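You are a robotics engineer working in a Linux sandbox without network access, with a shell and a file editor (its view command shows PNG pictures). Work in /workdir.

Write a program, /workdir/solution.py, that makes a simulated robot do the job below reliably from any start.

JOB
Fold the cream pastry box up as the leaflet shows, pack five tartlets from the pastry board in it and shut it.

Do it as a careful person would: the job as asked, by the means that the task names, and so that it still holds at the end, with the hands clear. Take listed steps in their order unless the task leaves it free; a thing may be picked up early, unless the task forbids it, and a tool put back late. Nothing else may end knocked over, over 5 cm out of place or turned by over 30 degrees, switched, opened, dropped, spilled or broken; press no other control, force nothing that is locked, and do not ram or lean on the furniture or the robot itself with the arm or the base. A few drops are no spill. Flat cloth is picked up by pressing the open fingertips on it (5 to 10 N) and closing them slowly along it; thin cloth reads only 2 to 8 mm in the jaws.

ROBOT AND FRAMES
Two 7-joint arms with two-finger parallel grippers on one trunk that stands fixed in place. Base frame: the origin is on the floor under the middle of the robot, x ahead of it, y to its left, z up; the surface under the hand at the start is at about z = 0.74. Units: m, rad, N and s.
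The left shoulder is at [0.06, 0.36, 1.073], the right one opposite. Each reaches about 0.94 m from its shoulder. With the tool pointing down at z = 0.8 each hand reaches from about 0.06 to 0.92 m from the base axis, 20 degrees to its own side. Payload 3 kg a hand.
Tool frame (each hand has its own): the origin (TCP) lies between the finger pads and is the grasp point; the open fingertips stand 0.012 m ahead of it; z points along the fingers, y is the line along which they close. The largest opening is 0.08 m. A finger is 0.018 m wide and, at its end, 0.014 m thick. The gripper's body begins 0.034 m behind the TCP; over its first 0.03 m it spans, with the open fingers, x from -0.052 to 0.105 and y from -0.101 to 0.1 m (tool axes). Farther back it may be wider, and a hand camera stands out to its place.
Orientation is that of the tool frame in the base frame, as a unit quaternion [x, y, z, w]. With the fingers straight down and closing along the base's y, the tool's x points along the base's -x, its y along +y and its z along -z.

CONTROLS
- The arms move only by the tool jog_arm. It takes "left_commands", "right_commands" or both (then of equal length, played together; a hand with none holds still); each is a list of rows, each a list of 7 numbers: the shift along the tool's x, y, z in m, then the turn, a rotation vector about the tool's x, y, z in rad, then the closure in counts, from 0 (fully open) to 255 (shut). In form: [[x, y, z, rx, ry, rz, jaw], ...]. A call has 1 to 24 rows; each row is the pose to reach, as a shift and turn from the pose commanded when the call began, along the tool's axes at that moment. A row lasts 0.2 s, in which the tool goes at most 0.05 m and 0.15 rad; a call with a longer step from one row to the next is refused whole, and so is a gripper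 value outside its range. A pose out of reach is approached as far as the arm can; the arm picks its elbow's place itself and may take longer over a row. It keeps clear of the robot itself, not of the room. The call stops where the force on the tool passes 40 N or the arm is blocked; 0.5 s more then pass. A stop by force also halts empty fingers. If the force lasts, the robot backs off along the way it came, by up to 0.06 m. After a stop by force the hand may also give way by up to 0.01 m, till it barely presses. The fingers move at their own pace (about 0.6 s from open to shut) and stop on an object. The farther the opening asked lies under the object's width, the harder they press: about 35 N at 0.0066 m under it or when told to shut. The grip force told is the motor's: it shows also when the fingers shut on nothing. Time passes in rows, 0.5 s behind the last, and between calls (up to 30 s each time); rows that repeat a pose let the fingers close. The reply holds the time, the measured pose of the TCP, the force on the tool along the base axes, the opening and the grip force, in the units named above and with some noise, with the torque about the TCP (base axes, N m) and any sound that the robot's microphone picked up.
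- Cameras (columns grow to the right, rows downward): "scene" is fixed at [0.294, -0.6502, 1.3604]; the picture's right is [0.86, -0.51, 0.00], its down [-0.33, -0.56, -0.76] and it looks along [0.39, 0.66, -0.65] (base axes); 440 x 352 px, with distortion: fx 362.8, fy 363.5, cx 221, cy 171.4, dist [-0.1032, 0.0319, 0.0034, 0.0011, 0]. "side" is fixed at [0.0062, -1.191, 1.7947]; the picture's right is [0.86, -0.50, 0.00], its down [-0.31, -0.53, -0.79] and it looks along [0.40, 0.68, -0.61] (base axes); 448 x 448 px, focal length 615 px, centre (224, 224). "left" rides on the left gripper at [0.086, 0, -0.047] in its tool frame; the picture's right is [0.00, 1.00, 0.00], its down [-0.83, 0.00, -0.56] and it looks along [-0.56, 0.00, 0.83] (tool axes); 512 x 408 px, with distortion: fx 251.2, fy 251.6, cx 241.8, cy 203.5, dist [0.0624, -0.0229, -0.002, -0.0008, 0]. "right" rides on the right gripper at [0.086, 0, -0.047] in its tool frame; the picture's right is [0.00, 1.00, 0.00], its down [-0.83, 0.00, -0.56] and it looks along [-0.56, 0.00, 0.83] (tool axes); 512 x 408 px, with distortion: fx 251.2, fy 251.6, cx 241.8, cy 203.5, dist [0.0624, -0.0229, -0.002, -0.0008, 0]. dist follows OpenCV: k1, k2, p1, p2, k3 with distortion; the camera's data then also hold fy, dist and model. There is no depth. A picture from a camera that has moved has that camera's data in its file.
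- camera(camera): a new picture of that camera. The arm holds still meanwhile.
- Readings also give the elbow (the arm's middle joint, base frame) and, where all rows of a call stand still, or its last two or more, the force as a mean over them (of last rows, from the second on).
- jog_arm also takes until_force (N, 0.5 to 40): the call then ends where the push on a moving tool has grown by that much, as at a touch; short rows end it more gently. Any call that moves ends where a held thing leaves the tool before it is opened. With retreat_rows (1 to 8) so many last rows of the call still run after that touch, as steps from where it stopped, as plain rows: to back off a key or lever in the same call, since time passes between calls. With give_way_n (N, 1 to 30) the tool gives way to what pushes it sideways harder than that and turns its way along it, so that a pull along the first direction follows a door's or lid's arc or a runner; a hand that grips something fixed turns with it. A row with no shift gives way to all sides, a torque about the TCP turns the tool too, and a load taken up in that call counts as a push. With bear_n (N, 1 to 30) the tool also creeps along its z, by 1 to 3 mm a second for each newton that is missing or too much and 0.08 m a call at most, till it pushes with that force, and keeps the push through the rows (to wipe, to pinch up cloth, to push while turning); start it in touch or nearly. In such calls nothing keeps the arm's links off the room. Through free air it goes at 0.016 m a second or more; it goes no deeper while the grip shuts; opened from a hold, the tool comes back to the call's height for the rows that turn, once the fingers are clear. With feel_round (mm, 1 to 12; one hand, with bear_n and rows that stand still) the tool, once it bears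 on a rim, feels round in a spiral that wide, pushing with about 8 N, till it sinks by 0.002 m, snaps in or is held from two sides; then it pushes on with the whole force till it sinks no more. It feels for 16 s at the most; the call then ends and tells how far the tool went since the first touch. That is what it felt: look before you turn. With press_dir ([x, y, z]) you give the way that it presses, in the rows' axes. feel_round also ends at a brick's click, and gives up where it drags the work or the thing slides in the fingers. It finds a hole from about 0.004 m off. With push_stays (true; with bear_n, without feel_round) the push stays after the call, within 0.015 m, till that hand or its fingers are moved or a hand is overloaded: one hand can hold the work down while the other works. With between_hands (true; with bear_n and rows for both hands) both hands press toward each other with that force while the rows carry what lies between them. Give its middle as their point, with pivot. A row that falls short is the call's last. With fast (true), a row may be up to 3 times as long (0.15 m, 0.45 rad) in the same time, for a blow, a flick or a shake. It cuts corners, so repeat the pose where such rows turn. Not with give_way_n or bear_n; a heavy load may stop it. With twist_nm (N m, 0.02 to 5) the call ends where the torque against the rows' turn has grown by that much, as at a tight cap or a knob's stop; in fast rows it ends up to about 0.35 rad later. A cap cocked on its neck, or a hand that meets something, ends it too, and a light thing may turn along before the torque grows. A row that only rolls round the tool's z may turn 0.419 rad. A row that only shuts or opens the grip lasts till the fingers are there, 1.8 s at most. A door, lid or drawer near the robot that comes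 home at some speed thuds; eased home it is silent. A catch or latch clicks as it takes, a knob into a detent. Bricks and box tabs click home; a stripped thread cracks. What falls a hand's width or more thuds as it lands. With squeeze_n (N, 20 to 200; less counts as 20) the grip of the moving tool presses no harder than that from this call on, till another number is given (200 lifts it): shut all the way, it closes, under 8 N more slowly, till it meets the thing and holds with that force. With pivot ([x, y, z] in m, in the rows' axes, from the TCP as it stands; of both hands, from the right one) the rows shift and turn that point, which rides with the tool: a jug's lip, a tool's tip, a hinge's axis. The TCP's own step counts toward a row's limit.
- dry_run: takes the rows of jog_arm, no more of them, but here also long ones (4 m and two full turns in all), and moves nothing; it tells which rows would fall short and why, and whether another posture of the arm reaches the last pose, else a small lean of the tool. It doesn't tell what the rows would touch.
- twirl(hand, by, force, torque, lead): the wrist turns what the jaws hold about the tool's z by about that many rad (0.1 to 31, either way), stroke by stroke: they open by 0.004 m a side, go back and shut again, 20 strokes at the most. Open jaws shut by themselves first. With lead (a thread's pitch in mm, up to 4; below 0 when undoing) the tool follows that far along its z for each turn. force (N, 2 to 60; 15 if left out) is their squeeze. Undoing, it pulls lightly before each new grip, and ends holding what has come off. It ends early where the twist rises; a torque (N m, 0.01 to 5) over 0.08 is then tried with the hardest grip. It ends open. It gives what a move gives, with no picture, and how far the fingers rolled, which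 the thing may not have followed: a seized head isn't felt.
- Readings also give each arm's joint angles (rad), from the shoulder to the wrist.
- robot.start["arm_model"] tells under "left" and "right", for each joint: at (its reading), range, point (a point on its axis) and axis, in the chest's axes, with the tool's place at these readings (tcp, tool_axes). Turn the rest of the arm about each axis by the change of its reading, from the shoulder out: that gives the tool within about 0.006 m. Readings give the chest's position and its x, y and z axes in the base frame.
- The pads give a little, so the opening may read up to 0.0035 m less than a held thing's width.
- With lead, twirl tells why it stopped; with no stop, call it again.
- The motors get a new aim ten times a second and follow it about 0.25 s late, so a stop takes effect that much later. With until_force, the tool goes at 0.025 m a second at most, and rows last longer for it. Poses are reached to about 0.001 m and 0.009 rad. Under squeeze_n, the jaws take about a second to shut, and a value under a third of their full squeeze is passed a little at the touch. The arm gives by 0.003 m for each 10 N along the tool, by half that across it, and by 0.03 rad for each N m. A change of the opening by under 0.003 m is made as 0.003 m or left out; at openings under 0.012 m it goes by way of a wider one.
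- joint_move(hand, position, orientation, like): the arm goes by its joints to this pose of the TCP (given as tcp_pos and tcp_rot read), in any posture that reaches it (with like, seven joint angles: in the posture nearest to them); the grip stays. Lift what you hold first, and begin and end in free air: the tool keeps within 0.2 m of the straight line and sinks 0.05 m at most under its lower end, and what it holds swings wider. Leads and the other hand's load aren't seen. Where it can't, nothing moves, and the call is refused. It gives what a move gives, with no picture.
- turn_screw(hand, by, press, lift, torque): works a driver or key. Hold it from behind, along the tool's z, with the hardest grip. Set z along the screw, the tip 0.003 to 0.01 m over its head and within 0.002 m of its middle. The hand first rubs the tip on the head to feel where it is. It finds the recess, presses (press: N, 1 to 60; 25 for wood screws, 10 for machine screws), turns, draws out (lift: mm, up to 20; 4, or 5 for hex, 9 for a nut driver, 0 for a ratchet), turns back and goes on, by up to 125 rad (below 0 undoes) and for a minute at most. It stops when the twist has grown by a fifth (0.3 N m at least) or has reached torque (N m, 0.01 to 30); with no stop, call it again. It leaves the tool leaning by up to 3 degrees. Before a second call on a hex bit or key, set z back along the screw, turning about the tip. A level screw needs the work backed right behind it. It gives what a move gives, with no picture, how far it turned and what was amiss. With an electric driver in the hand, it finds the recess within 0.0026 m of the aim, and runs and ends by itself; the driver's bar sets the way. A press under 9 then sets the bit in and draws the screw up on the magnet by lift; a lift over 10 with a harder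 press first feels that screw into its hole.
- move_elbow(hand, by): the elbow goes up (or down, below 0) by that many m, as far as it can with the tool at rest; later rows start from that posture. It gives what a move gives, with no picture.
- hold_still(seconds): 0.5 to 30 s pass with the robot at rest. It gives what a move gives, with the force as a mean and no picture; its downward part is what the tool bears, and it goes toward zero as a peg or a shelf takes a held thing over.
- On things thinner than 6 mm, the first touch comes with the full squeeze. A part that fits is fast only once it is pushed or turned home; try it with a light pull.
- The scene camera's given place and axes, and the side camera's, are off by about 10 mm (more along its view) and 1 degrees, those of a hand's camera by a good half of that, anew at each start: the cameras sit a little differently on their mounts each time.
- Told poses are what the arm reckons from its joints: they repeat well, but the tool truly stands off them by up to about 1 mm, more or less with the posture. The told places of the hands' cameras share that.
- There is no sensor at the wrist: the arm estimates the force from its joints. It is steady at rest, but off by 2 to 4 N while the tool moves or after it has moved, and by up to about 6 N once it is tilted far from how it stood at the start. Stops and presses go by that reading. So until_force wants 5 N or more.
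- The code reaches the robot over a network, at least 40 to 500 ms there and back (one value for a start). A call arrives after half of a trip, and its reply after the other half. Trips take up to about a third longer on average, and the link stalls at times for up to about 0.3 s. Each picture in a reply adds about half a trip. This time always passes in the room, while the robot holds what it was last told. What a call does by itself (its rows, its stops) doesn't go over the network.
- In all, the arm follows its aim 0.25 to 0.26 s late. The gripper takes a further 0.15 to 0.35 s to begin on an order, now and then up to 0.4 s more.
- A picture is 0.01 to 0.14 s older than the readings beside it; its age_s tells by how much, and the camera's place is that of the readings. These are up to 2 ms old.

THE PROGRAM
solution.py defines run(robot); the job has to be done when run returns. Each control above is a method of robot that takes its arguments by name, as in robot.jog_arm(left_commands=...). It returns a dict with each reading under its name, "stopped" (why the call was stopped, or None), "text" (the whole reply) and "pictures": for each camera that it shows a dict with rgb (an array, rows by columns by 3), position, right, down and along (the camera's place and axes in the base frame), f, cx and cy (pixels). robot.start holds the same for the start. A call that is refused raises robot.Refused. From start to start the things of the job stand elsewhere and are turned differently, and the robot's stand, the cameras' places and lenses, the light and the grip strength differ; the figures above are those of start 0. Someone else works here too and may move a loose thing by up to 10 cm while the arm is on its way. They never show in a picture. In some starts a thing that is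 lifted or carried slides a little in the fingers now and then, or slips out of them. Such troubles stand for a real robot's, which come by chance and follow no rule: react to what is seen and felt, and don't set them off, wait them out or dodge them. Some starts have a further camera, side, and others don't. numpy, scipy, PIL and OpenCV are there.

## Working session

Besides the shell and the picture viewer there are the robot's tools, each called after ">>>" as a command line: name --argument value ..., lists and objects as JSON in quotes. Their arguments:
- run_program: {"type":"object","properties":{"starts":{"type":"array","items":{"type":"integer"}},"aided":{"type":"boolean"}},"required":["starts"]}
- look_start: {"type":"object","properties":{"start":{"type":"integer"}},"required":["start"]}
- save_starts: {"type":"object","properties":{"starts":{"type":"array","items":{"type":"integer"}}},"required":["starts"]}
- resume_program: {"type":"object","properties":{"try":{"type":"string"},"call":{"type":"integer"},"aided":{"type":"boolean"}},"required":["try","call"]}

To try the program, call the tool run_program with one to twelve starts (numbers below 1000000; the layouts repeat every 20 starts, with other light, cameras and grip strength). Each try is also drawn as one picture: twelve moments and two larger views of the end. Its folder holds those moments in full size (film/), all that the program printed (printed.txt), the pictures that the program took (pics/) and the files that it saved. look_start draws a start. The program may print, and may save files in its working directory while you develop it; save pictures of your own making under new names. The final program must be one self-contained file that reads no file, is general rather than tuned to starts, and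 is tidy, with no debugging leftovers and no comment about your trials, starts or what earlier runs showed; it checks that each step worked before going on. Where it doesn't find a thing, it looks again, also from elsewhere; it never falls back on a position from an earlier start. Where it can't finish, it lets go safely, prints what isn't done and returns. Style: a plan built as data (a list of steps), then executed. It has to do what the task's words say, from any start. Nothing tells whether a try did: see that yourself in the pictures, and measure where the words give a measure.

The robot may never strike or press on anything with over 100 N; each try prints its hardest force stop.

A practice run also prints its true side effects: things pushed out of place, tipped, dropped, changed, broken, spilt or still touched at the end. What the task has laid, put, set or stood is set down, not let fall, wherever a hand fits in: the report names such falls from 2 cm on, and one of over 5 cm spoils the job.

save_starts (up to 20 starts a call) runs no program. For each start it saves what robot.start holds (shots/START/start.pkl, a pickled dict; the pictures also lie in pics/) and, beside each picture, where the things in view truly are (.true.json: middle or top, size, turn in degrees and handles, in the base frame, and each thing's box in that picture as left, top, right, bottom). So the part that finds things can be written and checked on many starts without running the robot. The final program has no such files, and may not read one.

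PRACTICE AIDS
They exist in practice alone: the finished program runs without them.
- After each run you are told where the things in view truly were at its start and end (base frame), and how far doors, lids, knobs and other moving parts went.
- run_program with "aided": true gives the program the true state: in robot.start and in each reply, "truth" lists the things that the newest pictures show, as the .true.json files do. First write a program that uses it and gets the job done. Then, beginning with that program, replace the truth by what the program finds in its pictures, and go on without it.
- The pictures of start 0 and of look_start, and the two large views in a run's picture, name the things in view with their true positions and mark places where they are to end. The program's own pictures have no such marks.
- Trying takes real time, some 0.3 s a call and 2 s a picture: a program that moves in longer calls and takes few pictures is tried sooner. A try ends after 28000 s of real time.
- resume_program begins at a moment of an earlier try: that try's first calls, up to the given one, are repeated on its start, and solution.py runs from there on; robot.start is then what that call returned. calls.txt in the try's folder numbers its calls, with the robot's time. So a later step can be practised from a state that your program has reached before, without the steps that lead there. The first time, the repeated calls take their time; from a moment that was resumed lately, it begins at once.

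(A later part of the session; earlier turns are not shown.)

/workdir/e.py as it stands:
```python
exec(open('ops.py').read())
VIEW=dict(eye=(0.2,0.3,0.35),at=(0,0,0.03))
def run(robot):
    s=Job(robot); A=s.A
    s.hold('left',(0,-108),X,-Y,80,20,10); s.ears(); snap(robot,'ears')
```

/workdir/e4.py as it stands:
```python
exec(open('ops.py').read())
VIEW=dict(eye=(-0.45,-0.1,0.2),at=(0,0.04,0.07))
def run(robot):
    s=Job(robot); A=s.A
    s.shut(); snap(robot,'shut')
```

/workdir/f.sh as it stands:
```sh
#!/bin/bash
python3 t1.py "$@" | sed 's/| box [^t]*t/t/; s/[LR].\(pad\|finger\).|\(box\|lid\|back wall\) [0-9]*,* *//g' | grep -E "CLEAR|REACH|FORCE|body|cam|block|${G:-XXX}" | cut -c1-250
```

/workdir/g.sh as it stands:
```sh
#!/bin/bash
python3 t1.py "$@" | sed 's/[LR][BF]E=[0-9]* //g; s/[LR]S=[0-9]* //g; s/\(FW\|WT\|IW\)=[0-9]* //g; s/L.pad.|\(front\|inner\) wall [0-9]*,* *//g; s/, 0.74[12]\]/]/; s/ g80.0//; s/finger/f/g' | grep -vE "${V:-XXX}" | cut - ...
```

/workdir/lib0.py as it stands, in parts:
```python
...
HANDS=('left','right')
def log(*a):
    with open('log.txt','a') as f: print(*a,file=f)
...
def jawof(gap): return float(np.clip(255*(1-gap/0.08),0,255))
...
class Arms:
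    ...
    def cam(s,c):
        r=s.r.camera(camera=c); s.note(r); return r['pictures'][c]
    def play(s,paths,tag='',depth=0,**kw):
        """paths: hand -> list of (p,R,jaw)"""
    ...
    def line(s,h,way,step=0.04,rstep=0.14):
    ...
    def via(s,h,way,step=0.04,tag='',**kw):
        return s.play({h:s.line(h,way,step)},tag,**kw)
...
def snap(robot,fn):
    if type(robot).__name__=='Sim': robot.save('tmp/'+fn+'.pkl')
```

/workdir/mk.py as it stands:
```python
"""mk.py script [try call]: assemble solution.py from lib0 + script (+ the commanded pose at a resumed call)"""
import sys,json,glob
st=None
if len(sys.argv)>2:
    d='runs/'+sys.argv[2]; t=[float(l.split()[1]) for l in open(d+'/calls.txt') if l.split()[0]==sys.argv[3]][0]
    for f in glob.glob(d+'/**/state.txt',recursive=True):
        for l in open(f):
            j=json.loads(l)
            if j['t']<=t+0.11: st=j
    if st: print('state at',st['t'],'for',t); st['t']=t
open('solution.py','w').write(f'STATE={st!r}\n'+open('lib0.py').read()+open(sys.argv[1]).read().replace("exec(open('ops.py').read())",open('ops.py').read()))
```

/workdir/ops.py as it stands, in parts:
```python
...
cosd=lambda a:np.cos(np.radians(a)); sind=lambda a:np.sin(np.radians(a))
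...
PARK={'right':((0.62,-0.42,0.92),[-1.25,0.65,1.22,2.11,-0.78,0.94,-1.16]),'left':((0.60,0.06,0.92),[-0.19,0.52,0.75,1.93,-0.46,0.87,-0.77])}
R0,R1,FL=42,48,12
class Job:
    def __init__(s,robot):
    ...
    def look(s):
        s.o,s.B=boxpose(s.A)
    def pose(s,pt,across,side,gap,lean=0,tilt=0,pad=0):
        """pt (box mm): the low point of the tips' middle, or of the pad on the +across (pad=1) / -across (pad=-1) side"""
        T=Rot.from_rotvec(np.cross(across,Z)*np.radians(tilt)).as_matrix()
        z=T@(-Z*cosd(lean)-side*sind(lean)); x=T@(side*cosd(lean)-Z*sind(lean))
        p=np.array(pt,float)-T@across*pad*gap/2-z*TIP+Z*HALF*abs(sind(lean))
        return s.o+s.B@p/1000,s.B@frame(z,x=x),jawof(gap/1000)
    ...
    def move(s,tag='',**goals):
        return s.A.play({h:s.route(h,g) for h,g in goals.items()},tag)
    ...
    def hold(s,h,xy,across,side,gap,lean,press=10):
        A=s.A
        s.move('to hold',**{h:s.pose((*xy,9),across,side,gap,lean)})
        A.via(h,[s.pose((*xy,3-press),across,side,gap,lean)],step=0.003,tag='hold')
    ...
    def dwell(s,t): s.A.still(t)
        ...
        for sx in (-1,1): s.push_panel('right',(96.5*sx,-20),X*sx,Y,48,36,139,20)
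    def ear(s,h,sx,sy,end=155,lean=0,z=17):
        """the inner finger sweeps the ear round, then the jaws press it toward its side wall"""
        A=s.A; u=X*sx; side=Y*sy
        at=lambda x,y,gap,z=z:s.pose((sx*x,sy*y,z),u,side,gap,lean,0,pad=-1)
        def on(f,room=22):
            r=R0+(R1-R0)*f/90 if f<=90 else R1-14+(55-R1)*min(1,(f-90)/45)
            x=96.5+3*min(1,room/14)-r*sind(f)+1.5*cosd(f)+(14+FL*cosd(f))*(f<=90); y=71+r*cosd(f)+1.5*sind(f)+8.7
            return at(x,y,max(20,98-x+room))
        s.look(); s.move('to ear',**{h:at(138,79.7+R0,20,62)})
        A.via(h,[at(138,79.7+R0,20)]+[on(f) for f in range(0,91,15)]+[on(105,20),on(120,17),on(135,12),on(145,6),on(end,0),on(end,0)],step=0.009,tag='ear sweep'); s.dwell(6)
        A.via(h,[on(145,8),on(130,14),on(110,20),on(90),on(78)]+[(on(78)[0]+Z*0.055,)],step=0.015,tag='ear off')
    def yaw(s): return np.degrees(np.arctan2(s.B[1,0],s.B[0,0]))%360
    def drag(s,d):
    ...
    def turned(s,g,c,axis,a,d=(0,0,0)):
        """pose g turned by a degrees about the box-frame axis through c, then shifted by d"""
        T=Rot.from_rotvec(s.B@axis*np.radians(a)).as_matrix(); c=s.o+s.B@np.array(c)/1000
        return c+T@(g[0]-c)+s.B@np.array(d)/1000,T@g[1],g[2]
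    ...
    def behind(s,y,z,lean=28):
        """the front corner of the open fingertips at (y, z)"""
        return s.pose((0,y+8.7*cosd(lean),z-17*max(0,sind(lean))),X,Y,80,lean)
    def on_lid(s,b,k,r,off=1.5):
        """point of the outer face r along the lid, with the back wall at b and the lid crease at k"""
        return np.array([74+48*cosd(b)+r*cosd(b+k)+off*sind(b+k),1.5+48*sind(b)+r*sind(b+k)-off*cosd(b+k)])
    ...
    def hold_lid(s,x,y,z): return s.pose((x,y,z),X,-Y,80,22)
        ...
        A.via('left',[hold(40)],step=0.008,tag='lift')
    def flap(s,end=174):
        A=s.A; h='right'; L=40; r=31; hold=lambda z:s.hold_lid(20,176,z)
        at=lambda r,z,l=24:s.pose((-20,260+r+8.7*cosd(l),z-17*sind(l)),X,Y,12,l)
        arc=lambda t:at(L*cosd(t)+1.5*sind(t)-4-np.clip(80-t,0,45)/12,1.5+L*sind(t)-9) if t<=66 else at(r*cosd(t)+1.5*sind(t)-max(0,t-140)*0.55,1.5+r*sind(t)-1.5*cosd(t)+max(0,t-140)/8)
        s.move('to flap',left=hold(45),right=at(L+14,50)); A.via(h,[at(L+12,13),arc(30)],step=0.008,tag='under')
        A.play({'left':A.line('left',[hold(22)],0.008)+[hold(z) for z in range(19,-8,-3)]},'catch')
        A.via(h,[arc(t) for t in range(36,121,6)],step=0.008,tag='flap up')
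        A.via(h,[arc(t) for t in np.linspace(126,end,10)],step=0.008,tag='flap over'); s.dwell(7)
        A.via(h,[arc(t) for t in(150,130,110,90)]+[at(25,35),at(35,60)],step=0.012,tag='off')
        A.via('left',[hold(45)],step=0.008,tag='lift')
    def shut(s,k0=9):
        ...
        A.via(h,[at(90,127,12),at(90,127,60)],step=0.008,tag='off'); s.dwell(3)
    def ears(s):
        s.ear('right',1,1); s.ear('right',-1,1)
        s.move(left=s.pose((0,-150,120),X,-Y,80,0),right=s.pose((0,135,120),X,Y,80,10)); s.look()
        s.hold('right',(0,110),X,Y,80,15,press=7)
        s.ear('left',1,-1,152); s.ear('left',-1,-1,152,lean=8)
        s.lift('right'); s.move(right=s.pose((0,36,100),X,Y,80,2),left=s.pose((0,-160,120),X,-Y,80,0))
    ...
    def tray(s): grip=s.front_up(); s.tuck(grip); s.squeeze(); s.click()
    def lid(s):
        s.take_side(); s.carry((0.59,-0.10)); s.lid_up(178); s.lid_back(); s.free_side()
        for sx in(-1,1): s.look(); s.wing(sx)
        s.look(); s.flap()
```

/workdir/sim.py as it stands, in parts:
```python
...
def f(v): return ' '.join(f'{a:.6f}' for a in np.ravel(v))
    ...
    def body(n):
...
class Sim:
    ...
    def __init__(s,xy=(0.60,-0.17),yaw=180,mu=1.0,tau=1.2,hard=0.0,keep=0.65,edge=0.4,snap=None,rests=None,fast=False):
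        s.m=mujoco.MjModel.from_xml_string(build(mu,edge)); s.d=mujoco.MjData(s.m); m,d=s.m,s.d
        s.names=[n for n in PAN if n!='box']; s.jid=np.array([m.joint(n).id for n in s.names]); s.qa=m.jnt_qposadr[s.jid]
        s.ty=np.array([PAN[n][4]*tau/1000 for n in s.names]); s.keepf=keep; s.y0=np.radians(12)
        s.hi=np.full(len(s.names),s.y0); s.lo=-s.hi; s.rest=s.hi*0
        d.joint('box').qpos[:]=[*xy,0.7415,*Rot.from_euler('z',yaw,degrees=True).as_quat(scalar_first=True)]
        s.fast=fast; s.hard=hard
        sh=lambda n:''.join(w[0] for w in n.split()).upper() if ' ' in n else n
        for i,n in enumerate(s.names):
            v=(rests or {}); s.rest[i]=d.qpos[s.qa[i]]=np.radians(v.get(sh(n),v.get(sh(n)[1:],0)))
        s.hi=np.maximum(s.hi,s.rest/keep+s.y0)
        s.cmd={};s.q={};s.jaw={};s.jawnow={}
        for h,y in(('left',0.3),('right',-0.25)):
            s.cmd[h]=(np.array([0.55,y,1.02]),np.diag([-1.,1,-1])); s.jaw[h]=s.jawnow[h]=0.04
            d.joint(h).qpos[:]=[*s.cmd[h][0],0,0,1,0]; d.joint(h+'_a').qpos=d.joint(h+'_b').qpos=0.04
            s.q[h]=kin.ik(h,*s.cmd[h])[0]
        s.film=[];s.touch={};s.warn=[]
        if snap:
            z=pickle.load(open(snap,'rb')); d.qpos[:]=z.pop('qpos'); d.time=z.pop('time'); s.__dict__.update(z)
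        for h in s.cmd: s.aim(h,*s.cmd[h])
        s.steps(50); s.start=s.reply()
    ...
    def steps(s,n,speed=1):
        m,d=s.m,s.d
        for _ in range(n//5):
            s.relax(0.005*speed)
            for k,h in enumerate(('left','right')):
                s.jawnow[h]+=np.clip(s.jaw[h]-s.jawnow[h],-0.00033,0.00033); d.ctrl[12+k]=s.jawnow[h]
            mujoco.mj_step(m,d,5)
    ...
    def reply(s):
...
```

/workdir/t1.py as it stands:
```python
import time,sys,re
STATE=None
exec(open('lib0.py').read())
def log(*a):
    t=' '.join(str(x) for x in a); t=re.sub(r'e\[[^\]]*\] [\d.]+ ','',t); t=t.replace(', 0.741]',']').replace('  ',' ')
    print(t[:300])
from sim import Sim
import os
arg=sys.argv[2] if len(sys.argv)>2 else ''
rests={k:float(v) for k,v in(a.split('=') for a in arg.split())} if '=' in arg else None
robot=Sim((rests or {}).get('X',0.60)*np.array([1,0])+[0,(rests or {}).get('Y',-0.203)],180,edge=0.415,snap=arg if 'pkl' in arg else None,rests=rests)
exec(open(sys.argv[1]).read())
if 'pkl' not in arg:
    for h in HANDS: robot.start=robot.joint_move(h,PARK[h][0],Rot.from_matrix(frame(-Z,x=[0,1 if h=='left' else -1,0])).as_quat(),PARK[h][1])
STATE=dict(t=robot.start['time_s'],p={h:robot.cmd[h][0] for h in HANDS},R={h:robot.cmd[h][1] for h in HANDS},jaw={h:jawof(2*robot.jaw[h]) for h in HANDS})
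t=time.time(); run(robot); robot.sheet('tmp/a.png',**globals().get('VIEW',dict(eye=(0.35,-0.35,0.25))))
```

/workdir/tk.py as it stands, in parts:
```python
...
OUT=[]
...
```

```bash
cd /workdir; python3 - <<'E'
s=open('ops.py').read()
s=s.replace("R0,R1,FL=42,48,12\n","")
i=s.index('    def ear(s'); j=s.index('    def yaw(s)')
s=s[:i]+'''    def ear(s,h,sx,sy,end=154,lean=0,z=18):
        """the outer finger sweeps the ear round; then the jaws press it toward its side wall"""
        A=s.A; u=X*sx; side=Y*sy
        at=lambda x,y,gap=60,pad=1,z=z:s.pose((sx*x,sy*y,z),u,side,gap,lean,0,pad=pad)
        corner=lambda f,r:(98-r*sind(f)+1.5*cosd(f),79.7+r*cosd(f)+1.5*sind(f))
        sweep=lambda f:at(*corner(f,42+6*f/90)) if f<=90 else at(*np.add(corner(f,34),(-14,0)))
        def press(f,room):
            x,y=corner(f,np.interp(f,(90,135),(32,41))); x+=min(1.5,room/4-1.5)
            return at(x,y,98-x+room,-1)
        s.look(); s.move('to ear',**{h:at(114,121.7,z=40)})
        A.via(h,[at(114,121.7)]+[sweep(f) for f in(*range(0,91,15),105,120,132)],step=0.009,tag='ear sweep'); s.dwell(1.5)
        A.via(h,[at(52,85),at(45,112),at(66,122,54,-1),at(66,100,54,-1)],step=0.025,tag='change')
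        A.via(h,[press(*v) for v in((90,22),(105,20),(120,17),(135,12),(145,6),(end,0),(end,0))],step=0.009,tag='ear press'); s.dwell(6)
        A.via(h,[press(*v) for v in((145,8),(130,14),(110,20),(90,22),(78,22))]+[(press(78,22)[0]+Z*0.055,)],step=0.015,tag='ear off')
'''+s[j:]
open('ops.py','w').write(s)
E
python3 t1.py e.py "S=80 X=0.528" | sed 's/L.pad.|front wall [0-9]*,* *//g; s/R.pad.|back wall [0-9]*,* *//g; s/| box [^t]*t//' | grep -E "ear (s|o|p)|change|CLEAR|REACH|FORCE"
cat > e2.py <<'E'
exec(open('ops.py').read())
VIEW=dict(eye=(0.45,-0.05,0.12),at=(0,-0.07,0.05))
def run(robot):
    s=Job(robot); A=s.A
    s.tray(); snap(robot,'tray')
E
G="click|up l|press" ./f.sh e2.py tmp/ears.pkl
```

```text
[10.1] ear sweep r: F[ 0.1 -2.3 1.1] g60.0 0 LS=80 RBE=140 RS=83 WT=1 {R.pada|right back ear 1, R.fingera|right back ear 3}
[13.0] change r: F[ 0.1 -0.1 0.1] g54.0 0 LS=80 RBE=71 RS=80 WT=1 {R.fingera|right back ear 2, R.fingerb|right back ear 1}
[15.9] ear press r: F[-0.4 -2.4 0.1] g21.3 0 LS=80 RBE=153 RS=89 WT=1 {R.fingerb|right back ear 1, R.padb|right back ear 2, R.pada|right side 2}
[18.9] ear off r: F[ 0. -0. -0.] g51.5 0 LS=80 RBE=91 RS=80 WT=1 {R.padb|right back ear 1, }
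[25.5] ear sweep r: F[-0.1 -2.3 1.1] g60.0 0 LBE=140 LS=83 RBE=91 RS=80 WT=1 {R.padb|left back ear 1, R.fingerb|left back ear 3}
[28.4] change r: F[-0.1 -0.1 0.1] g54.0 0 LBE=71 LS=80 RBE=91 RS=80 WT=1 {R.fingerb|left back ear 2, R.fingera|left back ear 1}
[31.3] ear press r: F[ 0.4 -2.4 0.1] g21.3 0 LBE=153 LS=89 RBE=91 RS=80 WT=1 {R.fingera|left back ear 1, R.pada|left back ear 2, R.padb|left side 2}
[34.2] ear off r: F[-0. -0. -0.] g51.5 0 LBE=91 LS=80 RBE=91 RS=80 WT=1 {R.pada|left back ear 1, }
[44.6] ear sweep l: F[0.1 2.3 1.1] g60.0 0 LBE=91 LS=80 RBE=91 RFE=140 RS=83 {L.padb|right front ear 1, L.fingerb|right front ear 6}
[47.5] change l: F[0.1 0.1 0.1] g54.0 0 LBE=91 LS=80 RBE=91 RFE=73 RS=80 {L.fingerb|right front ear 2, L.fingera|right front ear 1}
[50.4] ear press l: F[-0.4 2.3 0.2] g22.5 0 LBE=91 LS=80 RBE=91 RFE=151 RS=89 {L.fingera|right front ear 1, L.pada|right front ear 2, L.padb|right side 2}
[53.3] ear off l: F[ 0. 0. -0.] g51.5 0 LBE=91 LS=80 RBE=91 RFE=90 RS=80 {L.pada|right front ear 1, }
[59.9] ear sweep l: F[-0.  2.6 1. ] g60.0 0 LBE=91 LFE=135 LS=85 RBE=91 RFE=90 RS=80 {L.pada|left front ear 1, L.fingera|left front ear 3}
[62.8] change l: F[-0.1 0.1 0. ] g54.0 0 LBE=91 LFE=70 LS=80 RBE=91 RFE=90 RS=80 {L.fingera|left front ear 1, L.pada|left front ear 0, L.fingerb|left front ear 1}
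[65.7] ear press l: F[0.4 2.3 0.2] g22.5 0 LBE=91 LFE=151 LS=89 RBE=91 RFE=90 RS=80 {L.fingerb|left front ear 0, L.padb|left front ear 2, L.pada|left side 2}
[68.6] ear off l: F[-0. 0. -0.] g51.5 0 LBE=91 LFE=90 LS=80 RBE=91 RFE=90 RS=80 {L.padb|left front ear 1, }
[82.4] wall up l: F[0.1 4.4 0.5] g12.0 t0 FW=32 IW=7 LBE=91 LFE=89 LS=74 RBE=91 RFE=90 RS=80 WT=8 {R.pada|left side 35, R.padb|left side 35, L.fingerb|inner wall 6}
[83.7] wall up l: F[0.7 3.3 1.2] g12.1 t0 FW=57 IW=6 LBE=91 LFE=89 LS=74 RBE=91 RFE=90 RS=80 WT=7 {R.pada|left side 35, R.padb|left side 35, L.fingerb|inner wall 4, L.fingera|inner wall 3}
[84.8] wall up l: F[0.5 3.1 2.5] g12.1 t0 FW=79 IW=5 LBE=91 LFE=89 LS=74 RBE=91 RFE=90 RS=80 WT=6 {R.pada|left side 35, R.padb|left side 34, L.fingera|inner wall 3, L.pada|inner wall 3}
[119.2] up l: F[-0. 0. -0.] g29.0 t0 FW=89 IW=94 LBE=91 LFE=90 LS=90 RBE=91 RFE=90 RS=90 WT=85 {R.pada|left side 35, R.padb|left side 34}
[128.5] press l: F[ 0. -0.1 22.3] g80.0 t0 FW=89 IW=88 LBE=91 LFE=90 LS=90 RBE=91 RFE=90 RS=90 WT=92 {L.fingera|wall top 11, L.fingerb|wall top 11, L.pada|wall top 1, L.padb|wall top 1}
```

```bash
cd /workdir; cat > e5.py <<'E'
exec(open('ops.py').read())
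def run(robot):
    s=Job(robot); A=s.A
    s.ears(); s.tray(); s.lid(); s.shut(); A.cam('side')
E
cat > show.sh <<'E'
#!/bin/bash
d=${D:-$(ls -dt runs/*/ | head -1)}; echo $d; cat $(find $d -name log.txt) | sed 's/, 0.74[0-2]\]/]/; s/  */ /g; s/ g80.0//; s/ t0//; s/box //' | grep -vE "${V:-XXX}" | grep -E "${G:-.}" | sed "s/e\[[^]]*\] [0-9.]* //g; s/\(${H:-XXX}\)=[-0-9]* *//g" | cut -c1-${W:-260}
E
python3 mk.py e5.py 027_start0 54
```

```text
state at 126.0 for 126.0
```

>>> resume_program --try "027_start0" --call 54 --aided true

```text
start 0: the program ran to its end; ended at 462 s after 139 calls; force stops 1, the hardest at 40 N; side effects: tart box lid is still touched; picture: runs/045_start0/film.png
truly, at the start (base frame, m): cream pastry box middle [0.665, -0.058, 0.741], turned 169.0 degrees; tartlet middle [0.637, 0.191, 0.761], turned -83.0 degrees; cream pastry box inside top [0.665, -0.059, 0.743], turned 169.0 degrees; tartlet middle [0.717, 0.164, 0.761], turned -58.0 degrees; tartlet middle [0.557, 0.217, 0.761], turned -108.0 degrees; tartlet middle [0.702, 0.253, 0.761], turned -8.0 degrees; tartlet middle [0.622, 0.28, 0.761], turned -33.0 degrees; cream pastry box back wall middle [0.646, -0.154, 0.741], turned to -0.0 degrees (shut 90.0, open 0.0); cream pastry box right back ear middle [0.528, -0.131, 0.741], turned to 0.0 degrees (shut 90.0, open 0.0); cream pastry box right lid wing middle [0.52, -0.228, 0.741], turned to 0.0 degrees (shut 90.0, open 0.0); cream pastry box lid middle [0.629, -0.246, 0.741], turned to 0.0 degrees (shut 90.0, open 0.0); cream pastry box right side middle [0.546, -0.035, 0.741], turned to 0.0 degrees (shut 90.0, open 0.0); cream pastry box lid flap middle [0.612, -0.333, 0.741], turned to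 0.0 degrees (shut 90.0, open 0.0); cream pastry box left back ear middle [0.765, -0.176, 0.741], turned to 0.0 degrees (shut 90.0, open 0.0); cream pastry box left lid wing middle [0.736, -0.269, 0.741], turned to 0.0 degrees (shut 90.0, open 0.0); cream pastry box left side middle [0.783, -0.081, 0.741], turned to 0.0 degrees (shut 90.0, open 0.0)
truly, at the end (base frame, m): cream pastry box middle [0.595, -0.071, 0.741], turned 179.0 degrees; tartlet middle [0.637, 0.191, 0.761], turned -83.0 degrees; tartlet middle [0.717, 0.164, 0.761], turned -58.0 degrees; tartlet middle [0.557, 0.217, 0.761], turned -108.0 degrees; tartlet middle [0.702, 0.253, 0.761], turned -8.0 degrees; tartlet middle [0.622, 0.28, 0.761], turned -33.0 degrees; cream pastry box lid middle [0.594, -0.093, 0.827], turned to 64.4 degrees (shut 90.0, open 0.0); cream pastry box wall top middle [0.595, 0.0, 0.79], turned to 86.9 degrees (shut 90.0, open 0.0); cream pastry box front wall middle [0.595, 0.003, 0.766], turned to 89.4 degrees (shut 90.0, open 0.0); cream pastry box inner wall middle [0.595, -0.004, 0.766], turned to 92.2 degrees (shut 90.0, open 0.0); cream pastry box right front ear middle [0.528, 0.001, 0.766], turned to 89.6 degrees (shut 90.0, open 0.0); cream pastry box left front ear middle [0.663, -0.001, 0.766], turned to 89.6 degrees (shut 90.0, open 0.0); cream pastry box back wall middle [0.594, -0.148, 0.765], turned to 82.8 degrees (shut 90.0, open 0.0); cream pastry box right side middle [0.498, -0.07, 0.766], turned to 89.7 degrees (shut 90.0, open 0.0); cream pastry box left side middle [0.691, -0.072, 0.766], turned to 89.9 degrees (shut 90.0, open 0.0); pastry board middle [0.65, 0.229, 0.746], turned -108.0 degrees
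truly, parts that move: cream pastry box back wall turns from 90 (shut) to 0 (open) degrees: -0 at the start, -0.3 to 90.5 on the way, 82.8 at the end; cream pastry box right back ear turns from 90 (shut) to 0 (open) degrees: 0 at the start, -2.1 to 153.9 on the way, 90.7 at the end; cream pastry box right lid wing turns from 90 (shut) to 0 (open) degrees: 0 at the start, 0 to 154.9 on the way, 91.1 at the end; cream pastry box lid turns from 90 (shut) to 0 (open) degrees: 0 at the start, -0.2 to 92.7 on the way, 64.4 at the end; cream pastry box right side turns from 90 (shut) to 0 (open) degrees: 0 at the start, 0 to 136 on the way, 89.7 at the end; cream pastry box lid flap turns from 90 (shut) to 0 (open) degrees: 0 at the start, 0 to 172 on the way, 102.1 at the end; cream pastry box left back ear turns from 90 (shut) to 0 (open) degrees: 0 at the start, -2.5 to 156.7 on the way, 90.8 at the end; cream pastry box left lid wing turns from 90 (shut) to 0 (open) degrees: 0 at the start, 0 to 151.6 on the way, 89.1 at the end
```

```bash
cd /workdir; G="ear (off|press)|stop|heard|wall up|down|press|lid |round|shut|off|leave" H="[LR]S" ./show.sh | cut -c1-200
```

```text
runs/045_start0/
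[140.3] ear press r: F[ 0. -1. 1.2] g21.2 | [0.529, -0.203] -177.0 LFE=-1 RBE=154 RFE=-1 
[150.1] ear off r: F[-0.3 0.4 1.6] g53.1 | [0.529, -0.203] -177.0 LFE=-1 RBE=91 RFE=-1 
[164.6] ear press r: F[ 2.1 -2. 2. ] g18.8 | [0.529, -0.203] -177.0 LBE=157 LFE=-1 RFE=-1 
[173.7] ear off r: F[-0.5 0.5 0.1] g53.4 | [0.529, -0.203] -177.0 LBE=91 LFE=-1 RFE=-1
[192.7] ear press l: F[-2.4 1.3 0.3] g22.0 | [0.528, -0.203] -177.0 LBE=91 RBE=91 RFE=152 
[201.8] ear off l: F[-0.7 -0.8 -0.1] g53.1 | [0.528, -0.203] -177.0 LBE=91 RBE=91 RFE=90 
[216.9] ear press l: F[1.5 0. 0.2] g22.3 | [0.528, -0.203] -177.0 LBE=91 LFE=152 RBE=91
[226.0] ear off l: F[-2.1 2.1 0.2] g53.1 | [0.529, -0.203] -177.0 LBE=91 LFE=90 RBE=91
[232.6] down r: F[-0.5 0.8 1.3] g44.1 | [0.529, -0.203] -177.0 LBE=91 LFE=90 RFE=90
[242.8] wall up l: F[-0.9 5. 0.2] g11.9 | [0.526, -0.205] -177.0 FW=29 IW=10 LBE=91 LFE=90 RFE=90 WT=11
[244.2] wall up l: F[-0.5 4.6 1.1] g11.9 | [0.527, -0.204] -177.0 FW=57 IW=6 LBE=91 LFE=90 RFE=90 WT=8
[245.4] wall up l: F[-0.1 2.6 0. ] g11.9 | [0.527, -0.203] -177.0 FW=81 IW=6 LBE=91 LFE=90 RFE=90 WT=7
[271.1] down10 l: F[-2.5 3.8 10.6] g38.3 | [0.525, -0.135] -177.0 FW=91 IW=34 LBE=91 LFE=104 RFE=98 WT=63
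[272.4] down25 l: F[0.4 0.5 2.5] g42.3 | [0.525, -0.134] -177.0 FW=91 IW=46 LBE=91 LFE=95 RFE=95 WT=69
[273.6] down40 l: F[1.9 1.1 4.9] g38.6 | [0.525, -0.133] -177.0 FW=90 IW=46 LBE=91 LFE=91 RFE=94 WT=81
[275.2] down55 l: F[0. 0.7 1. ] g30.2 | [0.525, -0.133] -177.0 FW=90 IW=46 LBE=91 LFE=90 RFE=92 WT=95 stopped in row 3 (left hand): the held thing left the tool
[276.3] down55+ l: F[1.3 1.1 4.9] g29.6 | [0.525, -0.133] -177.0 FW=90 IW=46 LBE=91 LFE=90 RFE=92 WT=97
[302.2] press l: F[-4.6 4.9 18.7] | [0.526, -0.133] -178.0 FW=91 IW=93 LFE=90 RFE=91 WT=86 heard: click, click
[304.4] off l: F[ 1.4 -0.3 1. ] | [0.526, -0.133] -178.0 FW=89 IW=92 LFE=90 RFE=90 WT=87
[323.6] lid up r: F[ 0. 0.1 -1.1] | [0.592, -0.099] -180.0 FW=89 IW=92 lid=13 LF=2 RBE=91 RFE=90 WT=87
[326.0] lid up r: F[ 0. -0.1 0.7] | [0.592, -0.1] -180.0 FW=89 IW=92 lid=12 LF=2 RBE=91 RFE=90 WT=87
[328.1] lid over r: F[-0.5 1.1 0.1] | [0.592, -0.1] -180.0 FW=89 IW=92 lid=39 LF=2 RBE=91 RFE=90 WT=87
[335.3] round r: F[-0.8 0.8 1.1] | [0.591, -0.1] 180.0 BW=43 FW=89 IW=92 lid=17 LF=2 RBE=91 RFE=90 WT=87
[338.7] lid back r: F[-0.6 -2. -0.5] | [0.591, -0.101] 180.0 FW=89 IW=92 lid=1 RBE=91 RFE=90 WT=87
[344.0] off r: F[-0.9 -0.5 0.5] | [0.591, -0.101] 180.0 FW=89 IW=92 lid=6 RBE=91 RFE=90 WT=87
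[369.2] off r: F[0.1 2.9 1.5] | [0.592, -0.102, 0.759] 179.0 t10 BW=5 LBE=91 LLW=89 lid=5 RBE=91 
[393.2] off r: F[1.4 0.5 0.2] | [0.593, -0.102, 0.758] 180.0 t10 BW=5 LBE=91 LLW=89 lid=5 RBE=91 RLW=91 
[419.5] off r: F[ 0. 1.3 -0.4] g11.9 | [0.592, -0.101, 0.76] 180.0 t11 BW=5 LBE=91 LLW=89 lid=5 LF=102 RBE=91 RLW=91 
[424.2] to shut l: F[-1.8 0. 0.1] g79.5 r: F[1.7 0.9 0.3] | [0.592, -0.099] 180.0 FW=89 IW=92 LFE=90 lid=6 LF=102 RFE=90 WT=87
[431.1] lid up r: F[0.3 0.8 0.4] | [0.593, -0.099] 180.0 FW=90 IW=92 LFE=90 LLW=89 lid=18 LF=102 RFE=90 RLW=91 WT=87
[432.7] lid up r: F[-1.9 1.2 0.6] | [0.593, -0.099] 180.0 FW=90 IW=92 LFE=90 LLW=89 lid=25 LF=102 RFE=90 RLW=91 WT=87
[434.6] lid over r: F[-0.4 0.9 2.8] g79.8 | [0.593, -0.099] 180.0 FW=90 IW=92 LFE=90 LLW=89 lid=37 LF=102 RFE=90 RLW=91 WT=87
[435.8] shut42 r: F[-1.1 -0.3 0.8] | [0.593, -0.099] 180.0 t1 FW=90 IW=92 LFE=90 LLW=89 lid=41 LF=102 RFE=90 RLW=91 WT=87
[437.0] shut46 r: F[1.4 0.8 1.3] g79.8 | [0.593, -0.099] 180.0 t1 FW=90 IW=92 LFE=90 LLW=89 lid=45 LF=102 RFE=90 RLW=91 WT=87
[438.3] shut50 r: F[0.8 1.1 1.5] | [0.593, -0.099] 180.0 t1 FW=90 IW=92 LFE=90 LLW=89 lid=49 LF=102 RFE=90 RLW=91 WT=87
[439.7] shut56 r: F[1.4 1.9 0.6] | [0.593, -0.099, 0.743] 180.0 t1 FW=90 IW=92 LFE=90 LLW=89 lid=55 LF=102 RFE=90 RLW=91 WT=87
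[443.3] leave l: F[-0.8 0.1 -0.8] g79.5 | [0.593, -0.095] 179.0 BW=90 FW=89 IW=92 LLW=89 lid=54 LF=102 RFE=90 RLW=91 WT=87
[444.8] shut62 r: F[-0.1 1.8 0.8] | [0.593, -0.093] 179.0 FW=89 IW=92 LFE=90 LLW=89 lid=60 LF=102 RFE=90 RLW=91 WT=87
[446.0] shut68 r: F[0. 2.1 1.2] | [0.594, -0.092] 179.0 FW=89 IW=92 LFE=90 LLW=89 lid=66 LF=102 RFE=90 RLW=91 WT=87
[447.2] shut74 r: F[-0.2 2.6 2.2] | [0.594, -0.092] 179.0 FW=89 IW=92 LFE=90 LLW=89 lid=72 LF=102 RFE=90 RLW=91 WT=87
[448.3] shut78 r: F[0.2 2. 2. ] | [0.594, -0.092] 179.0 FW=89 IW=92 LFE=90 LLW=89 lid=76 LF=102 RFE=90 RLW=91 WT=87
[449.3] shut82 r: F[0.1 1.7 2.3] | [0.594, -0.092] 179.0 FW=89 IW=92 LFE=90 LLW=89 lid=81 LF=102 RFE=90 RLW=91 WT=87
[450.6] shut86 r: F[1. 0.9 1.6] | [0.594, -0.089] 179.0 FW=89 IW=92 LFE=90 LLW=89 lid=85 LF=102 RFE=90 RLW=91 WT=87
[451.6] shut88 r: F[0.6 1.3 2.7] | [0.593, -0.088] 179.0 FW=89 IW=92 LFE=90 LLW=89 lid=87 LF=102 RFE=90 RLW=91 WT=87
[452.6] shut90 r: F[-0.4 1.9 2.1] | [0.593, -0.087] 178.0 FW=89 IW=92 LFE=90 LLW=89 lid=89 LF=102 RFE=90 RLW=91 WT=87
[453.6] press-2 r: F[-0.3 2.3 2.2] | [0.594, -0.086] 178.0 FW=89 IW=92 LFE=90 LLW=89 lid=90 LF=102 RFE=90 RLW=91 WT=87
[454.7] press-4 r: F[0.5 2.1 2.4] | [0.594, -0.086] 178.0 FW=89 IW=92 LFE=90 LLW=89 lid=91 LF=102 RFE=90 RLW=91 WT=87
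[455.7] press-6 r: F[0. 1.6 2.8] | [0.594, -0.086] 178.0 FW=89 IW=92 LFE=90 lid=93 LF=102 RFE=90 RLW=91 WT=87
[458.4] off r: F[0.1 2.1 0.5] | [0.595, -0.071] 179.0 FW=89 IW=92 LFE=90 LLW=89 lid=64 LF=102 RFE=90 RLW=91 WT=87
```

```bash
cd /workdir
grep -n "" runs/045_start0/calls.txt | awk '{print $2}' | awk '$1>392 && $1<425' | tr '\n' ' '; awk '$2>392 && $2<400' runs/045_start0/calls.txt
python3 - <<'E'
s=open('ops.py').read()
i=s.index('    def flap(s'); j=s.index('    def ears(s)')
s=s[:i]+'''    def flap(s,end=100):
        A=s.A; h='right'; L=40; r=31; hold=lambda z:s.hold_lid(20,176,z)
        at=lambda r,z,l=24:s.pose((-20,260+r+8.7*cosd(l),z-17*sind(l)),X,Y,12,l)
        arc=lambda t:at(L*cosd(t)+1.5*sind(t)-4-np.clip(80-t,0,45)/12,1.5+L*sind(t)-9) if t<=66 else at(r*cosd(t)+1.5*sind(t),1.5+r*sind(t)-1.5*cosd(t))
        s.move('to flap',left=hold(45),right=at(L+14,50)); A.via(h,[at(L+12,13),arc(30)],step=0.008,tag='under')
        A.play({'left':A.line('left',[hold(22)],0.008)+[hold(z) for z in range(19,-8,-3)]},'catch')
        A.via(h,[arc(t) for t in np.linspace(36,end,12)],step=0.008,tag='flap up'); s.dwell(4)
        A.via(h,[at(25,35),at(35,60)],step=0.012,tag='off')
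        A.via('left',[hold(45)],step=0.008,tag='lift')
    def on_flap(s,k,f,d):
        """point of the flap's outer face d from its crease, with the lid crease at k and the flap at f"""
        a=90+k+f
        return s.on_lid(90,k,138,0)+d*np.array([cosd(a),sind(a)])+1.5*np.array([sind(a),-cosd(a)])
    def wall_top(s,z,y=0): return s.pose((0,y-64.5,z),X,-Y,80,30)
    def lift_lid(s,sx=-1):
        A=s.A; h='right'; s.look(); y,z=s.on_lid(5,6,96,-13)
        at=lambda gap,up=0,a=0:s.turned(s.pose((92*sx,y,z+up),X,Y,gap,24),(0,74,1.5),X,a)
        s.move('to wing',left=s.wall_top(60),right=at(36,45)); A.via('left',[s.wall_top(43)],step=0.003,tag='hold')
        A.via(h,[at(36)]+[at(g) for g in(20,12,0,0,0)],step=0.015,tag='pinch')
        A.via(h,[at(0,0,a) for a in range(4,57,4)],step=0.02,tag='lift lid'); s.dwell(3)
        A.via(h,[at(36,0,56)]*4+[at(36,50,56)],step=0.02,tag='let go')
    def close_lid(s,k0=8):
        A=s.A; h='right'; L=139.5
        lean=lambda b:np.interp(b,(50,90),(45,28))
        edge=lambda b,e:s.on_lid(b-k0*0.75,k0,L)-np.array([sind(45),cosd(45)])*e
        at=lambda k,r:s.behind(*(s.on_lid(90,k,r)+(0,np.clip((k-62)/3.6,0,7.8))))
        y,z=edge(20,18)
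        A.via(h,[s.behind(200,235,10),s.behind(y+55,190,30),s.behind(y+50,z+10,45),s.behind(y,z,45)],step=0.035,tag='round')
        A.via(h,[s.behind(*edge(b,18-(b-20)/4),45) for b in range(25,46,5)]+[s.behind(*s.on_lid(b-k0*0.75,k0,125),lean(b)) for b in range(52,91,6)],step=0.02,tag='lid up')
        A.via(h,[at(k,122) for k in(10,17,24,30)],step=0.02,tag='lid over')
        A.via('left',[s.wall_top(56),s.wall_top(64,-20),s.wall_top(90,-90)],step=0.015,tag='leave')
        A.via(h,[at(k,r) for k,r in((34,122),(38,122),(42,123),(46,123),(50,124),(56,124),(62,124),(65,124))],step=0.006,tag='wings in')
    def tuck_flap(s,f0=56,d=24,end=101):
        A=s.A; h='left'; s.look(); l=14
        at=lambda p:s.pose((0,p[0]-8.7*cosd(l),p[1]-17*sind(l)),X,-Y,80,l)
        on=lambda k,f,d=d:at(s.on_flap(k,f,d))
        A.via(h,[at(s.on_flap(65,f0,d)+(-40,25)),at(s.on_flap(65,f0,d)+(-8,10)),on(65,f0+8)],step=0.012,tag='on flap')
        A.via('right',[s.behind(40,125),s.behind(95,80,15),s.behind(86,38,15),s.behind(75.5,38,15)],step=0.02,tag='block')
        for k,f in((65,72),(65,80),(65,88),(66,95),(69,end),(72,end),(75,end),(77,end-2)): A.via(h,[on(k,f)],step=0.004,tag=f'flap{k},{f}')
        p=s.on_flap(77,end-2,d)
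        A.via(h,[at(p+(-12,2)),at(p+(-12,35)),at((-35,100))],step=0.008,tag='free')
        for z in(75,65,58,54,52,50): A.via(h,[s.pose((0,-50,z),X,-Y,80,l)],step=0.004,tag=f'press{z}')
        s.dwell(4)
        A.play({h:A.line(h,[s.pose((0,-50,110),X,-Y,80,l)],0.01),'right':A.line('right',[s.behind(95,38,15),s.behind(110,110,15)],0.012)},'off'); s.dwell(5)
    def shut(s): s.lift_lid(); s.close_lid(); s.tuck_flap()
'''+s[j:]
open('ops.py','w').write(s)
s=open('sim.py').read()
s=s.replace("        s.film=[];s.touch={};s.warn=[]\n","        s.film=[];s.touch={};s.warn=[]\n        import os; m.body('box').mass[0]+=float(os.environ.get('LOAD',0))\n")
open('sim.py','w').write(s)
E
cat > e3.py <<'E'
exec(open('ops.py').read())
def run(robot):
    s=Job(robot); s.lid(); snap(robot,'wings')
E
G="flap up" ./f.sh e3.py tmp/tray.pkl; LOAD=0.1 ./g.sh e4.py tmp/wings.pkl | sed 's/L.pad.|wall top [0-9]*,* *//g; s/[LR]LW=[89][0-9] //g'
```

```text
393.2 395.1 397.3 399.7 402.7 406.4 409.0 416.7 419.5 421.5 424.2 159 393.2 s jog_arm
160 395.1 s jog_arm
161 397.3 s jog_arm
162 399.7 s jog_arm
[184.3] to wing l: F[ 0. -0. -0.] g80.0 r: F[ 0. -0. 0.] g80.0 t0 BW=8 FW=89 IW=95 LBE=91 LFE=90 LLW=93 LS=90 lid=6 RBE=91 RFE=90 RS=90 WT=85 CLEAR 6 block block {}
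[208.5] flap up r: F[ 0.8 -7.1 -5. ] g12.0 t7 BW=6 FW=89 IW=95 LBE=91 LFE=90 LLW=93 LS=90 LF=91 RBE=91 RFE=90 RLW=93 RS=90 WT=85 {flap 4, flap 2, flap 6, flap 3}
state restored
[215.2] to wing l: F[-0. -0. 0.] r: F[ 0. 0. -0.] g36.0 | box [0.589, -0.097] -179.6 t0 BW=8 lid=6 LF=49 {}
[216.9] hold l: F[ 0. -0.2 19.8] | box [0.589, -0.097] -179.6 t0 BW=8 lid=6 LF=49 {}
[219.0] pinch r: F[ 0. -0. 0.] g2.8 | box [0.589, -0.096] -179.6 t0 BW=8 lid=6 LF=49 {R.pada|left lid wing 35, R.padb|left lid wing 35}
[222.3] lift lid r: F[ 0.3 -1.4 -0.4] g2.8 | box [0.589, -0.096] -179.6 t1 BW=56 lid=16 LF=49 {R.pada|left lid wing 35, R.padb|left lid wing 35}
[222.9] still L [-0.0, 1.1, 19.5] R [0.3, -1.0, -0.5] box [0.589, -0.096] -179.6 t1 BW=56 lid=16 LF=49 WT=91
[224.8] let go r: F[ 0. -0. -0.] g36.0 | box [0.589, -0.096] -179.6 t0 BW=20 lid=6 LF=49 {R.pada|left lid wing 2, R.padb|left lid wing 2}
[228.5] round r: F[-0. -1.3 0.9] | box [0.589, -0.096] -179.6 t0 BW=18 lid=8 LF=59 {R.block|lid flap 2}
[231.6] lid up r: F[-0.1 -0.9 -0.1] | box [0.589, -0.096] -179.6 t1 BW=69 lid=24 LF=49 {R.block|lid flap 1, R.fa|lid 0, R.pada|lid 1, R.padb|lid 0}
[233.1] lid over r: F[-0. -0.5 2.1] | box [0.589, -0.096] -179.6 t0 BW=85 lid=36 LF=49 {R.pada|lid 1, R.padb|lid 1}
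[235.2] leave l: F[ 0. -0. -0.] | box [0.589, -0.096] -179.6 t0 BW=85 lid=36 LF=49 {R.pada|lid 1, R.padb|lid 1}
[239.1] wings in r: F[-0. -1.4 1.4] | box [0.589, -0.096] -179.6 t0 BW=90 lid=64 LF=49 {R.pada|lid 2, R.padb|lid 1, R.fa|lid 1, R.fb|lid 1}
[241.4] on flap l: F[-0.  4.8 1.6] | box [0.589, -0.096] -179.6 t0 BW=87 lid=68 LF=56 CLEAR 8 block block ..4.. CLEAR -12 block block CLEAR -12 block block {R.fa|lid 1, R.fb|lid 1, L.pada|lid flap 1, L.padb|lid f
[244.3] block r: F[ 0. -2.7 0.4] | box [0.589, -0.095] -179.6 t0 BW=88 lid=66 LF=62 {L.pada|lid flap 1, L.padb|lid flap 1, R.pada|back wall 2, R.padb|back wall 2}
[245.0] flap65,72 l: F[-0.  2.5 2. ] | box [0.589, -0.095] -179.6 t0 BW=87 lid=67 LF=67 {R.pada|back wall 2, R.padb|back wall 2, L.pada|lid flap 2, L.padb|lid flap 2}
[245.7] flap65,80 l: F[-0.  3.5 2.3] | box [0.589, -0.095] -179.6 t0 BW=86 lid=68 LF=72 {R.pada|back wall 2, R.padb|back wall 2, L.pada|lid flap 2, L.padb|lid flap 2}
[246.4] flap65,88 l: F[-0.  4.4 2.6] | box [0.589, -0.095] -179.6 t0 BW=86 lid=69 LF=77 {R.pada|back wall 3, R.padb|back wall 3, L.pada|lid flap 3, L.padb|lid flap 3}
[247.3] flap66,95 l: F[-0.  5.2 2.8] | box [0.589, -0.095] -179.6 t0 BW=85 lid=70 LF=82 {R.pada|back wall 3, R.padb|back wall 3, L.pada|lid flap 3, L.padb|lid flap 3}
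[248.2] flap69,101 l: F[-0.  6.  2.6] | box [0.589, -0.095] -179.6 t0 BW=84 lid=74 LF=85 {R.pada|back wall 4, R.padb|back wall 4, L.pada|lid flap 3, L.padb|lid flap 3}
[249.1] flap72,101 l: F[-0.  6.3 2.4] | box [0.589, -0.095] -179.6 t0 BW=85 lid=76 LF=86 {R.pada|back wall 4, R.padb|back wall 4, L.pada|lid flap 3, L.padb|lid flap 3}
[250.0] flap75,101 l: F[-0.  5.9 6.1] | box [0.589, -0.095] -179.6 t0 BW=85 lid=78 LF=87 {R.pada|back wall 3, R.padb|back wall 3, L.pada|lid flap 4, L.padb|lid flap 4}
[250.9] flap77,99 l: F[-0.  5.  9.7] | box [0.589, -0.095] -179.6 t0 BW=85 lid=78 LF=87 {R.pada|back wall 3, R.padb|back wall 3, L.pada|lid flap 4, L.padb|lid flap 4}
[254.0] free l: F[-0.  5.5 3.6] | box [0.589, -0.092] -179.6 t0 BW=79 lid=63 LF=117 {R.pada|back wall 3, R.padb|back wall 3, L.pada|lid flap 3, L.padb|lid flap 3, R.fa|back wall 4, R.fb|back wall 4}
[255.7] press75 l: F[-0.  6.1 3.3] | box [0.589, -0.093] -179.6 t0 BW=83 lid=69 LF=121 {R.fa|back wall 4, R.fb|back wall 4, L.pada|lid flap 3, L.padb|lid flap 3, R.pada|back wall 2, R.padb|back wall 2}
[256.8] press65 l: F[-0.  6.8 3. ] | box [0.589, -0.094] -179.6 t0 BW=84 lid=73 LF=124 {R.pada|back wall 2, R.padb|back wall 2, L.pada|lid flap 3, L.padb|lid flap 3, L.fa|lid flap 3, L.fb|lid flap 3}
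[257.7] press58 l: F[-0.1 9.4 3.8] | box [0.589, -0.095] -179.6 t0 BW=84 lid=75 LF=122 {R.pada|back wall 4, R.padb|back wall 4, L.fa|lid flap 5, L.fb|lid flap 5}
[258.6] press54 l: F[-0.1 11.2 4.2] | box [0.589, -0.096] -179.6 t0 BW=85 lid=76 LF=120 {R.pada|back wall 4, R.padb|back wall 4, L.fa|lid flap 5, L.fb|lid flap 5}
[259.3] press52 l: F[-0.1 11.8 4.3] | box [0.589, -0.096] -179.6 t0 BW=85 lid=77 LF=120 {R.pada|back wall 5, R.padb|back wall 5, L.fa|lid flap 6, L.fb|lid flap 6}
[260.0] press50 l: F[-0.1 11.9 4.1] | box [0.589, -0.097] -179.6 t0 BW=85 lid=77 LF=119 {R.pada|back wall 5, R.padb|back wall 5, L.fa|lid flap 6, L.fb|lid flap 6}
[260.6] still L [-0.1, 11.6, 4.0] R [0.1, -10.8, -0.3] box [0.589, -0.097] -179.6 t0 BW=85 lid=77 LF=119 WT=85
[262.9] off l: F[ 0. -0. -0.] r: F[ 0. -0.2 -0. ] g80.0 | box [0.589, -0.103] -179.6 t0 BW=55 lid=47 LF=70 {R.pada|back wall 2, R.padb|back wall 2, L.fa|lid flap 3, L.fb|lid flap 3, L.pada|lid flap 2, L.padb|lid 
[263.5] still L [0.0, -0.0, 0.0] R [0.0, -0.2, -0.0] box [0.589, -0.103] -179.6 t0 BW=55 lid=47 LF=70 WT=85
```

```bash
cd /workdir; cat > x.py <<'E'
import os,re; os.environ['LOAD']='0.1'
def fresh(snap,mu=1,**rests):
    global STATE
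    r=Sim(snap=snap,mu=mu,edge=0.415,fast=True)
    for n,v in rests.items():
        i=r.names.index(n.replace('_',' ')); r.rest[i]=np.radians(v)
    r.steps(1500); r.start=r.reply()
    STATE=dict(t=r.start['time_s'],p={h:r.cmd[h][0] for h in HANDS},R={h:r.cmd[h][1] for h in HANDS},jaw={h:jawof(2*r.jaw[h]) for h in HANDS})
    return r,Job(r)
def an(r,*ns): return [round(float(np.degrees(r.d.joint(n).qpos[0]))) for n in ns or('back wall','lid','lid flap')]
for lean,z0,dy0 in((28,11,0),(20,9,0),(34,18,0),(28,11,-6)):
  out=[]
  for mu,bw,dy in((1,10,0),(1,16,0),(1,22,0),(0.5,16,0),(1,14,3),(1,14,-3)):
    r,s=fresh('tmp/wings.pkl',mu,back_wall=bw); A=s.A; a0=an(r); s.o=s.o+s.B@Y*dy/1000; k0=7; f=np.array([sind(lean),cosd(lean)])
    edge=lambda b,e:s.on_lid(b-k0*0.75,k0,139.5)-f*e+(dy0*np.clip((50-b)/40,0,1),0)
    y=edge(9,0)[0]-(edge(9,0)[1]-z0)*f[0]/f[1]
    s.move(left=s.wall_top(60),right=s.behind(y+70,60,lean)); A.via('left',[s.wall_top(43)],step=0.003); OUT.clear()
    A.via('right',[s.behind(y+65,z0,lean),s.behind(y,z0,lean)],step=0.01); a1=an(r); c=re.findall(r'R\.(?:block|body|cam)\|[a-z ]*\d+',' '.join(OUT))
    A.via('right',[s.behind(*edge(b,18-(b-9)/8),lean) for b in range(12,63,5)],step=0.02)
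    print(lean,z0,dy0,mu,dy,a0,a1,an(r),c)
E
python3 tk.py x.py
```

```text
28 11 0 1 0 [1, 6, 49] [0, 6, 59] [47, 19, 49] []
28 11 0 1 0 [8, 6, 49] [0, 10, 71] [47, 18, 49] ['R.block|lid flap 1', 'R.body|lid flap 3']
28 11 0 1 0 [14, 6, 49] [21, 8, 49] [48, 17, 49] ['R.block|lid flap 1']
28 11 0 0.5 0 [8, 6, 49] [0, 10, 71] [47, 19, 49] ['R.block|lid flap 1', 'R.body|lid flap 3']
28 11 0 1 3 [5, 6, 49] [0, 10, 70] [47, 18, 49] ['R.body|lid flap 3']
28 11 0 1 -3 [5, 6, 49] [0, 10, 71] [48, 18, 49] ['R.body|lid flap 4']
20 9 0 1 0 [1, 6, 49] [0, 5, 68] [46, 20, 49] []
20 9 0 1 0 [8, 6, 49] [21, 11, 49] [47, 18, 49] ['R.block|lid flap 1']
20 9 0 1 0 [14, 6, 49] [23, 9, 49] [48, 17, 49] ['R.block|lid flap 1']
20 9 0 0.5 0 [8, 6, 49] [21, 11, 49] [47, 18, 49] ['R.block|lid flap 1']
20 9 0 1 3 [5, 6, 49] [0, 9, 78] [47, 18, 49] ['R.body|lid flap 4']
20 9 0 1 -3 [5, 6, 49] [0, 10, 79] [48, 19, 49] ['R.body|lid flap 5']
34 18 0 1 0 [1, 6, 49] [0, 8, 51] [47, 19, 49] []
34 18 0 1 0 [8, 6, 49] [4, 8, 61] [48, 18, 49] ['R.body|lid flap 2']
34 18 0 1 0 [14, 6, 49] [19, 8, 49] [48, 17, 49] ['R.block|lid flap 0']
34 18 0 0.5 0 [8, 6, 49] [4, 8, 61] [48, 18, 49] ['R.body|lid flap 2']
34 18 0 1 3 [5, 6, 49] [3, 8, 58] [47, 18, 49] ['R.body|lid flap 2']
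34 18 0 1 -3 [5, 6, 49] [0, 12, 61] [48, 18, 49] ['R.body|lid flap 2']
28 11 -6 1 0 [1, 6, 49] [0, 6, 59] [44, 19, 49] []
28 11 -6 1 0 [8, 6, 49] [0, 11, 71] [48, 18, 49] ['R.body|lid flap 4']
28 11 -6 1 0 [14, 6, 49] [22, 9, 49] [48, 17, 49] ['R.block|lid flap 1']
28 11 -6 0.5 0 [8, 6, 49] [0, 11, 72] [47, 19, 49] ['R.body|lid flap 5', 'R.block|lid flap 7']
28 11 -6 1 3 [5, 6, 49] [0, 10, 71] [40, 19, 50] ['R.body|lid flap 4']
28 11 -6 1 -3 [5, 6, 49] [0, 11, 71] [48, 19, 49] ['R.body|lid flap 4']
```

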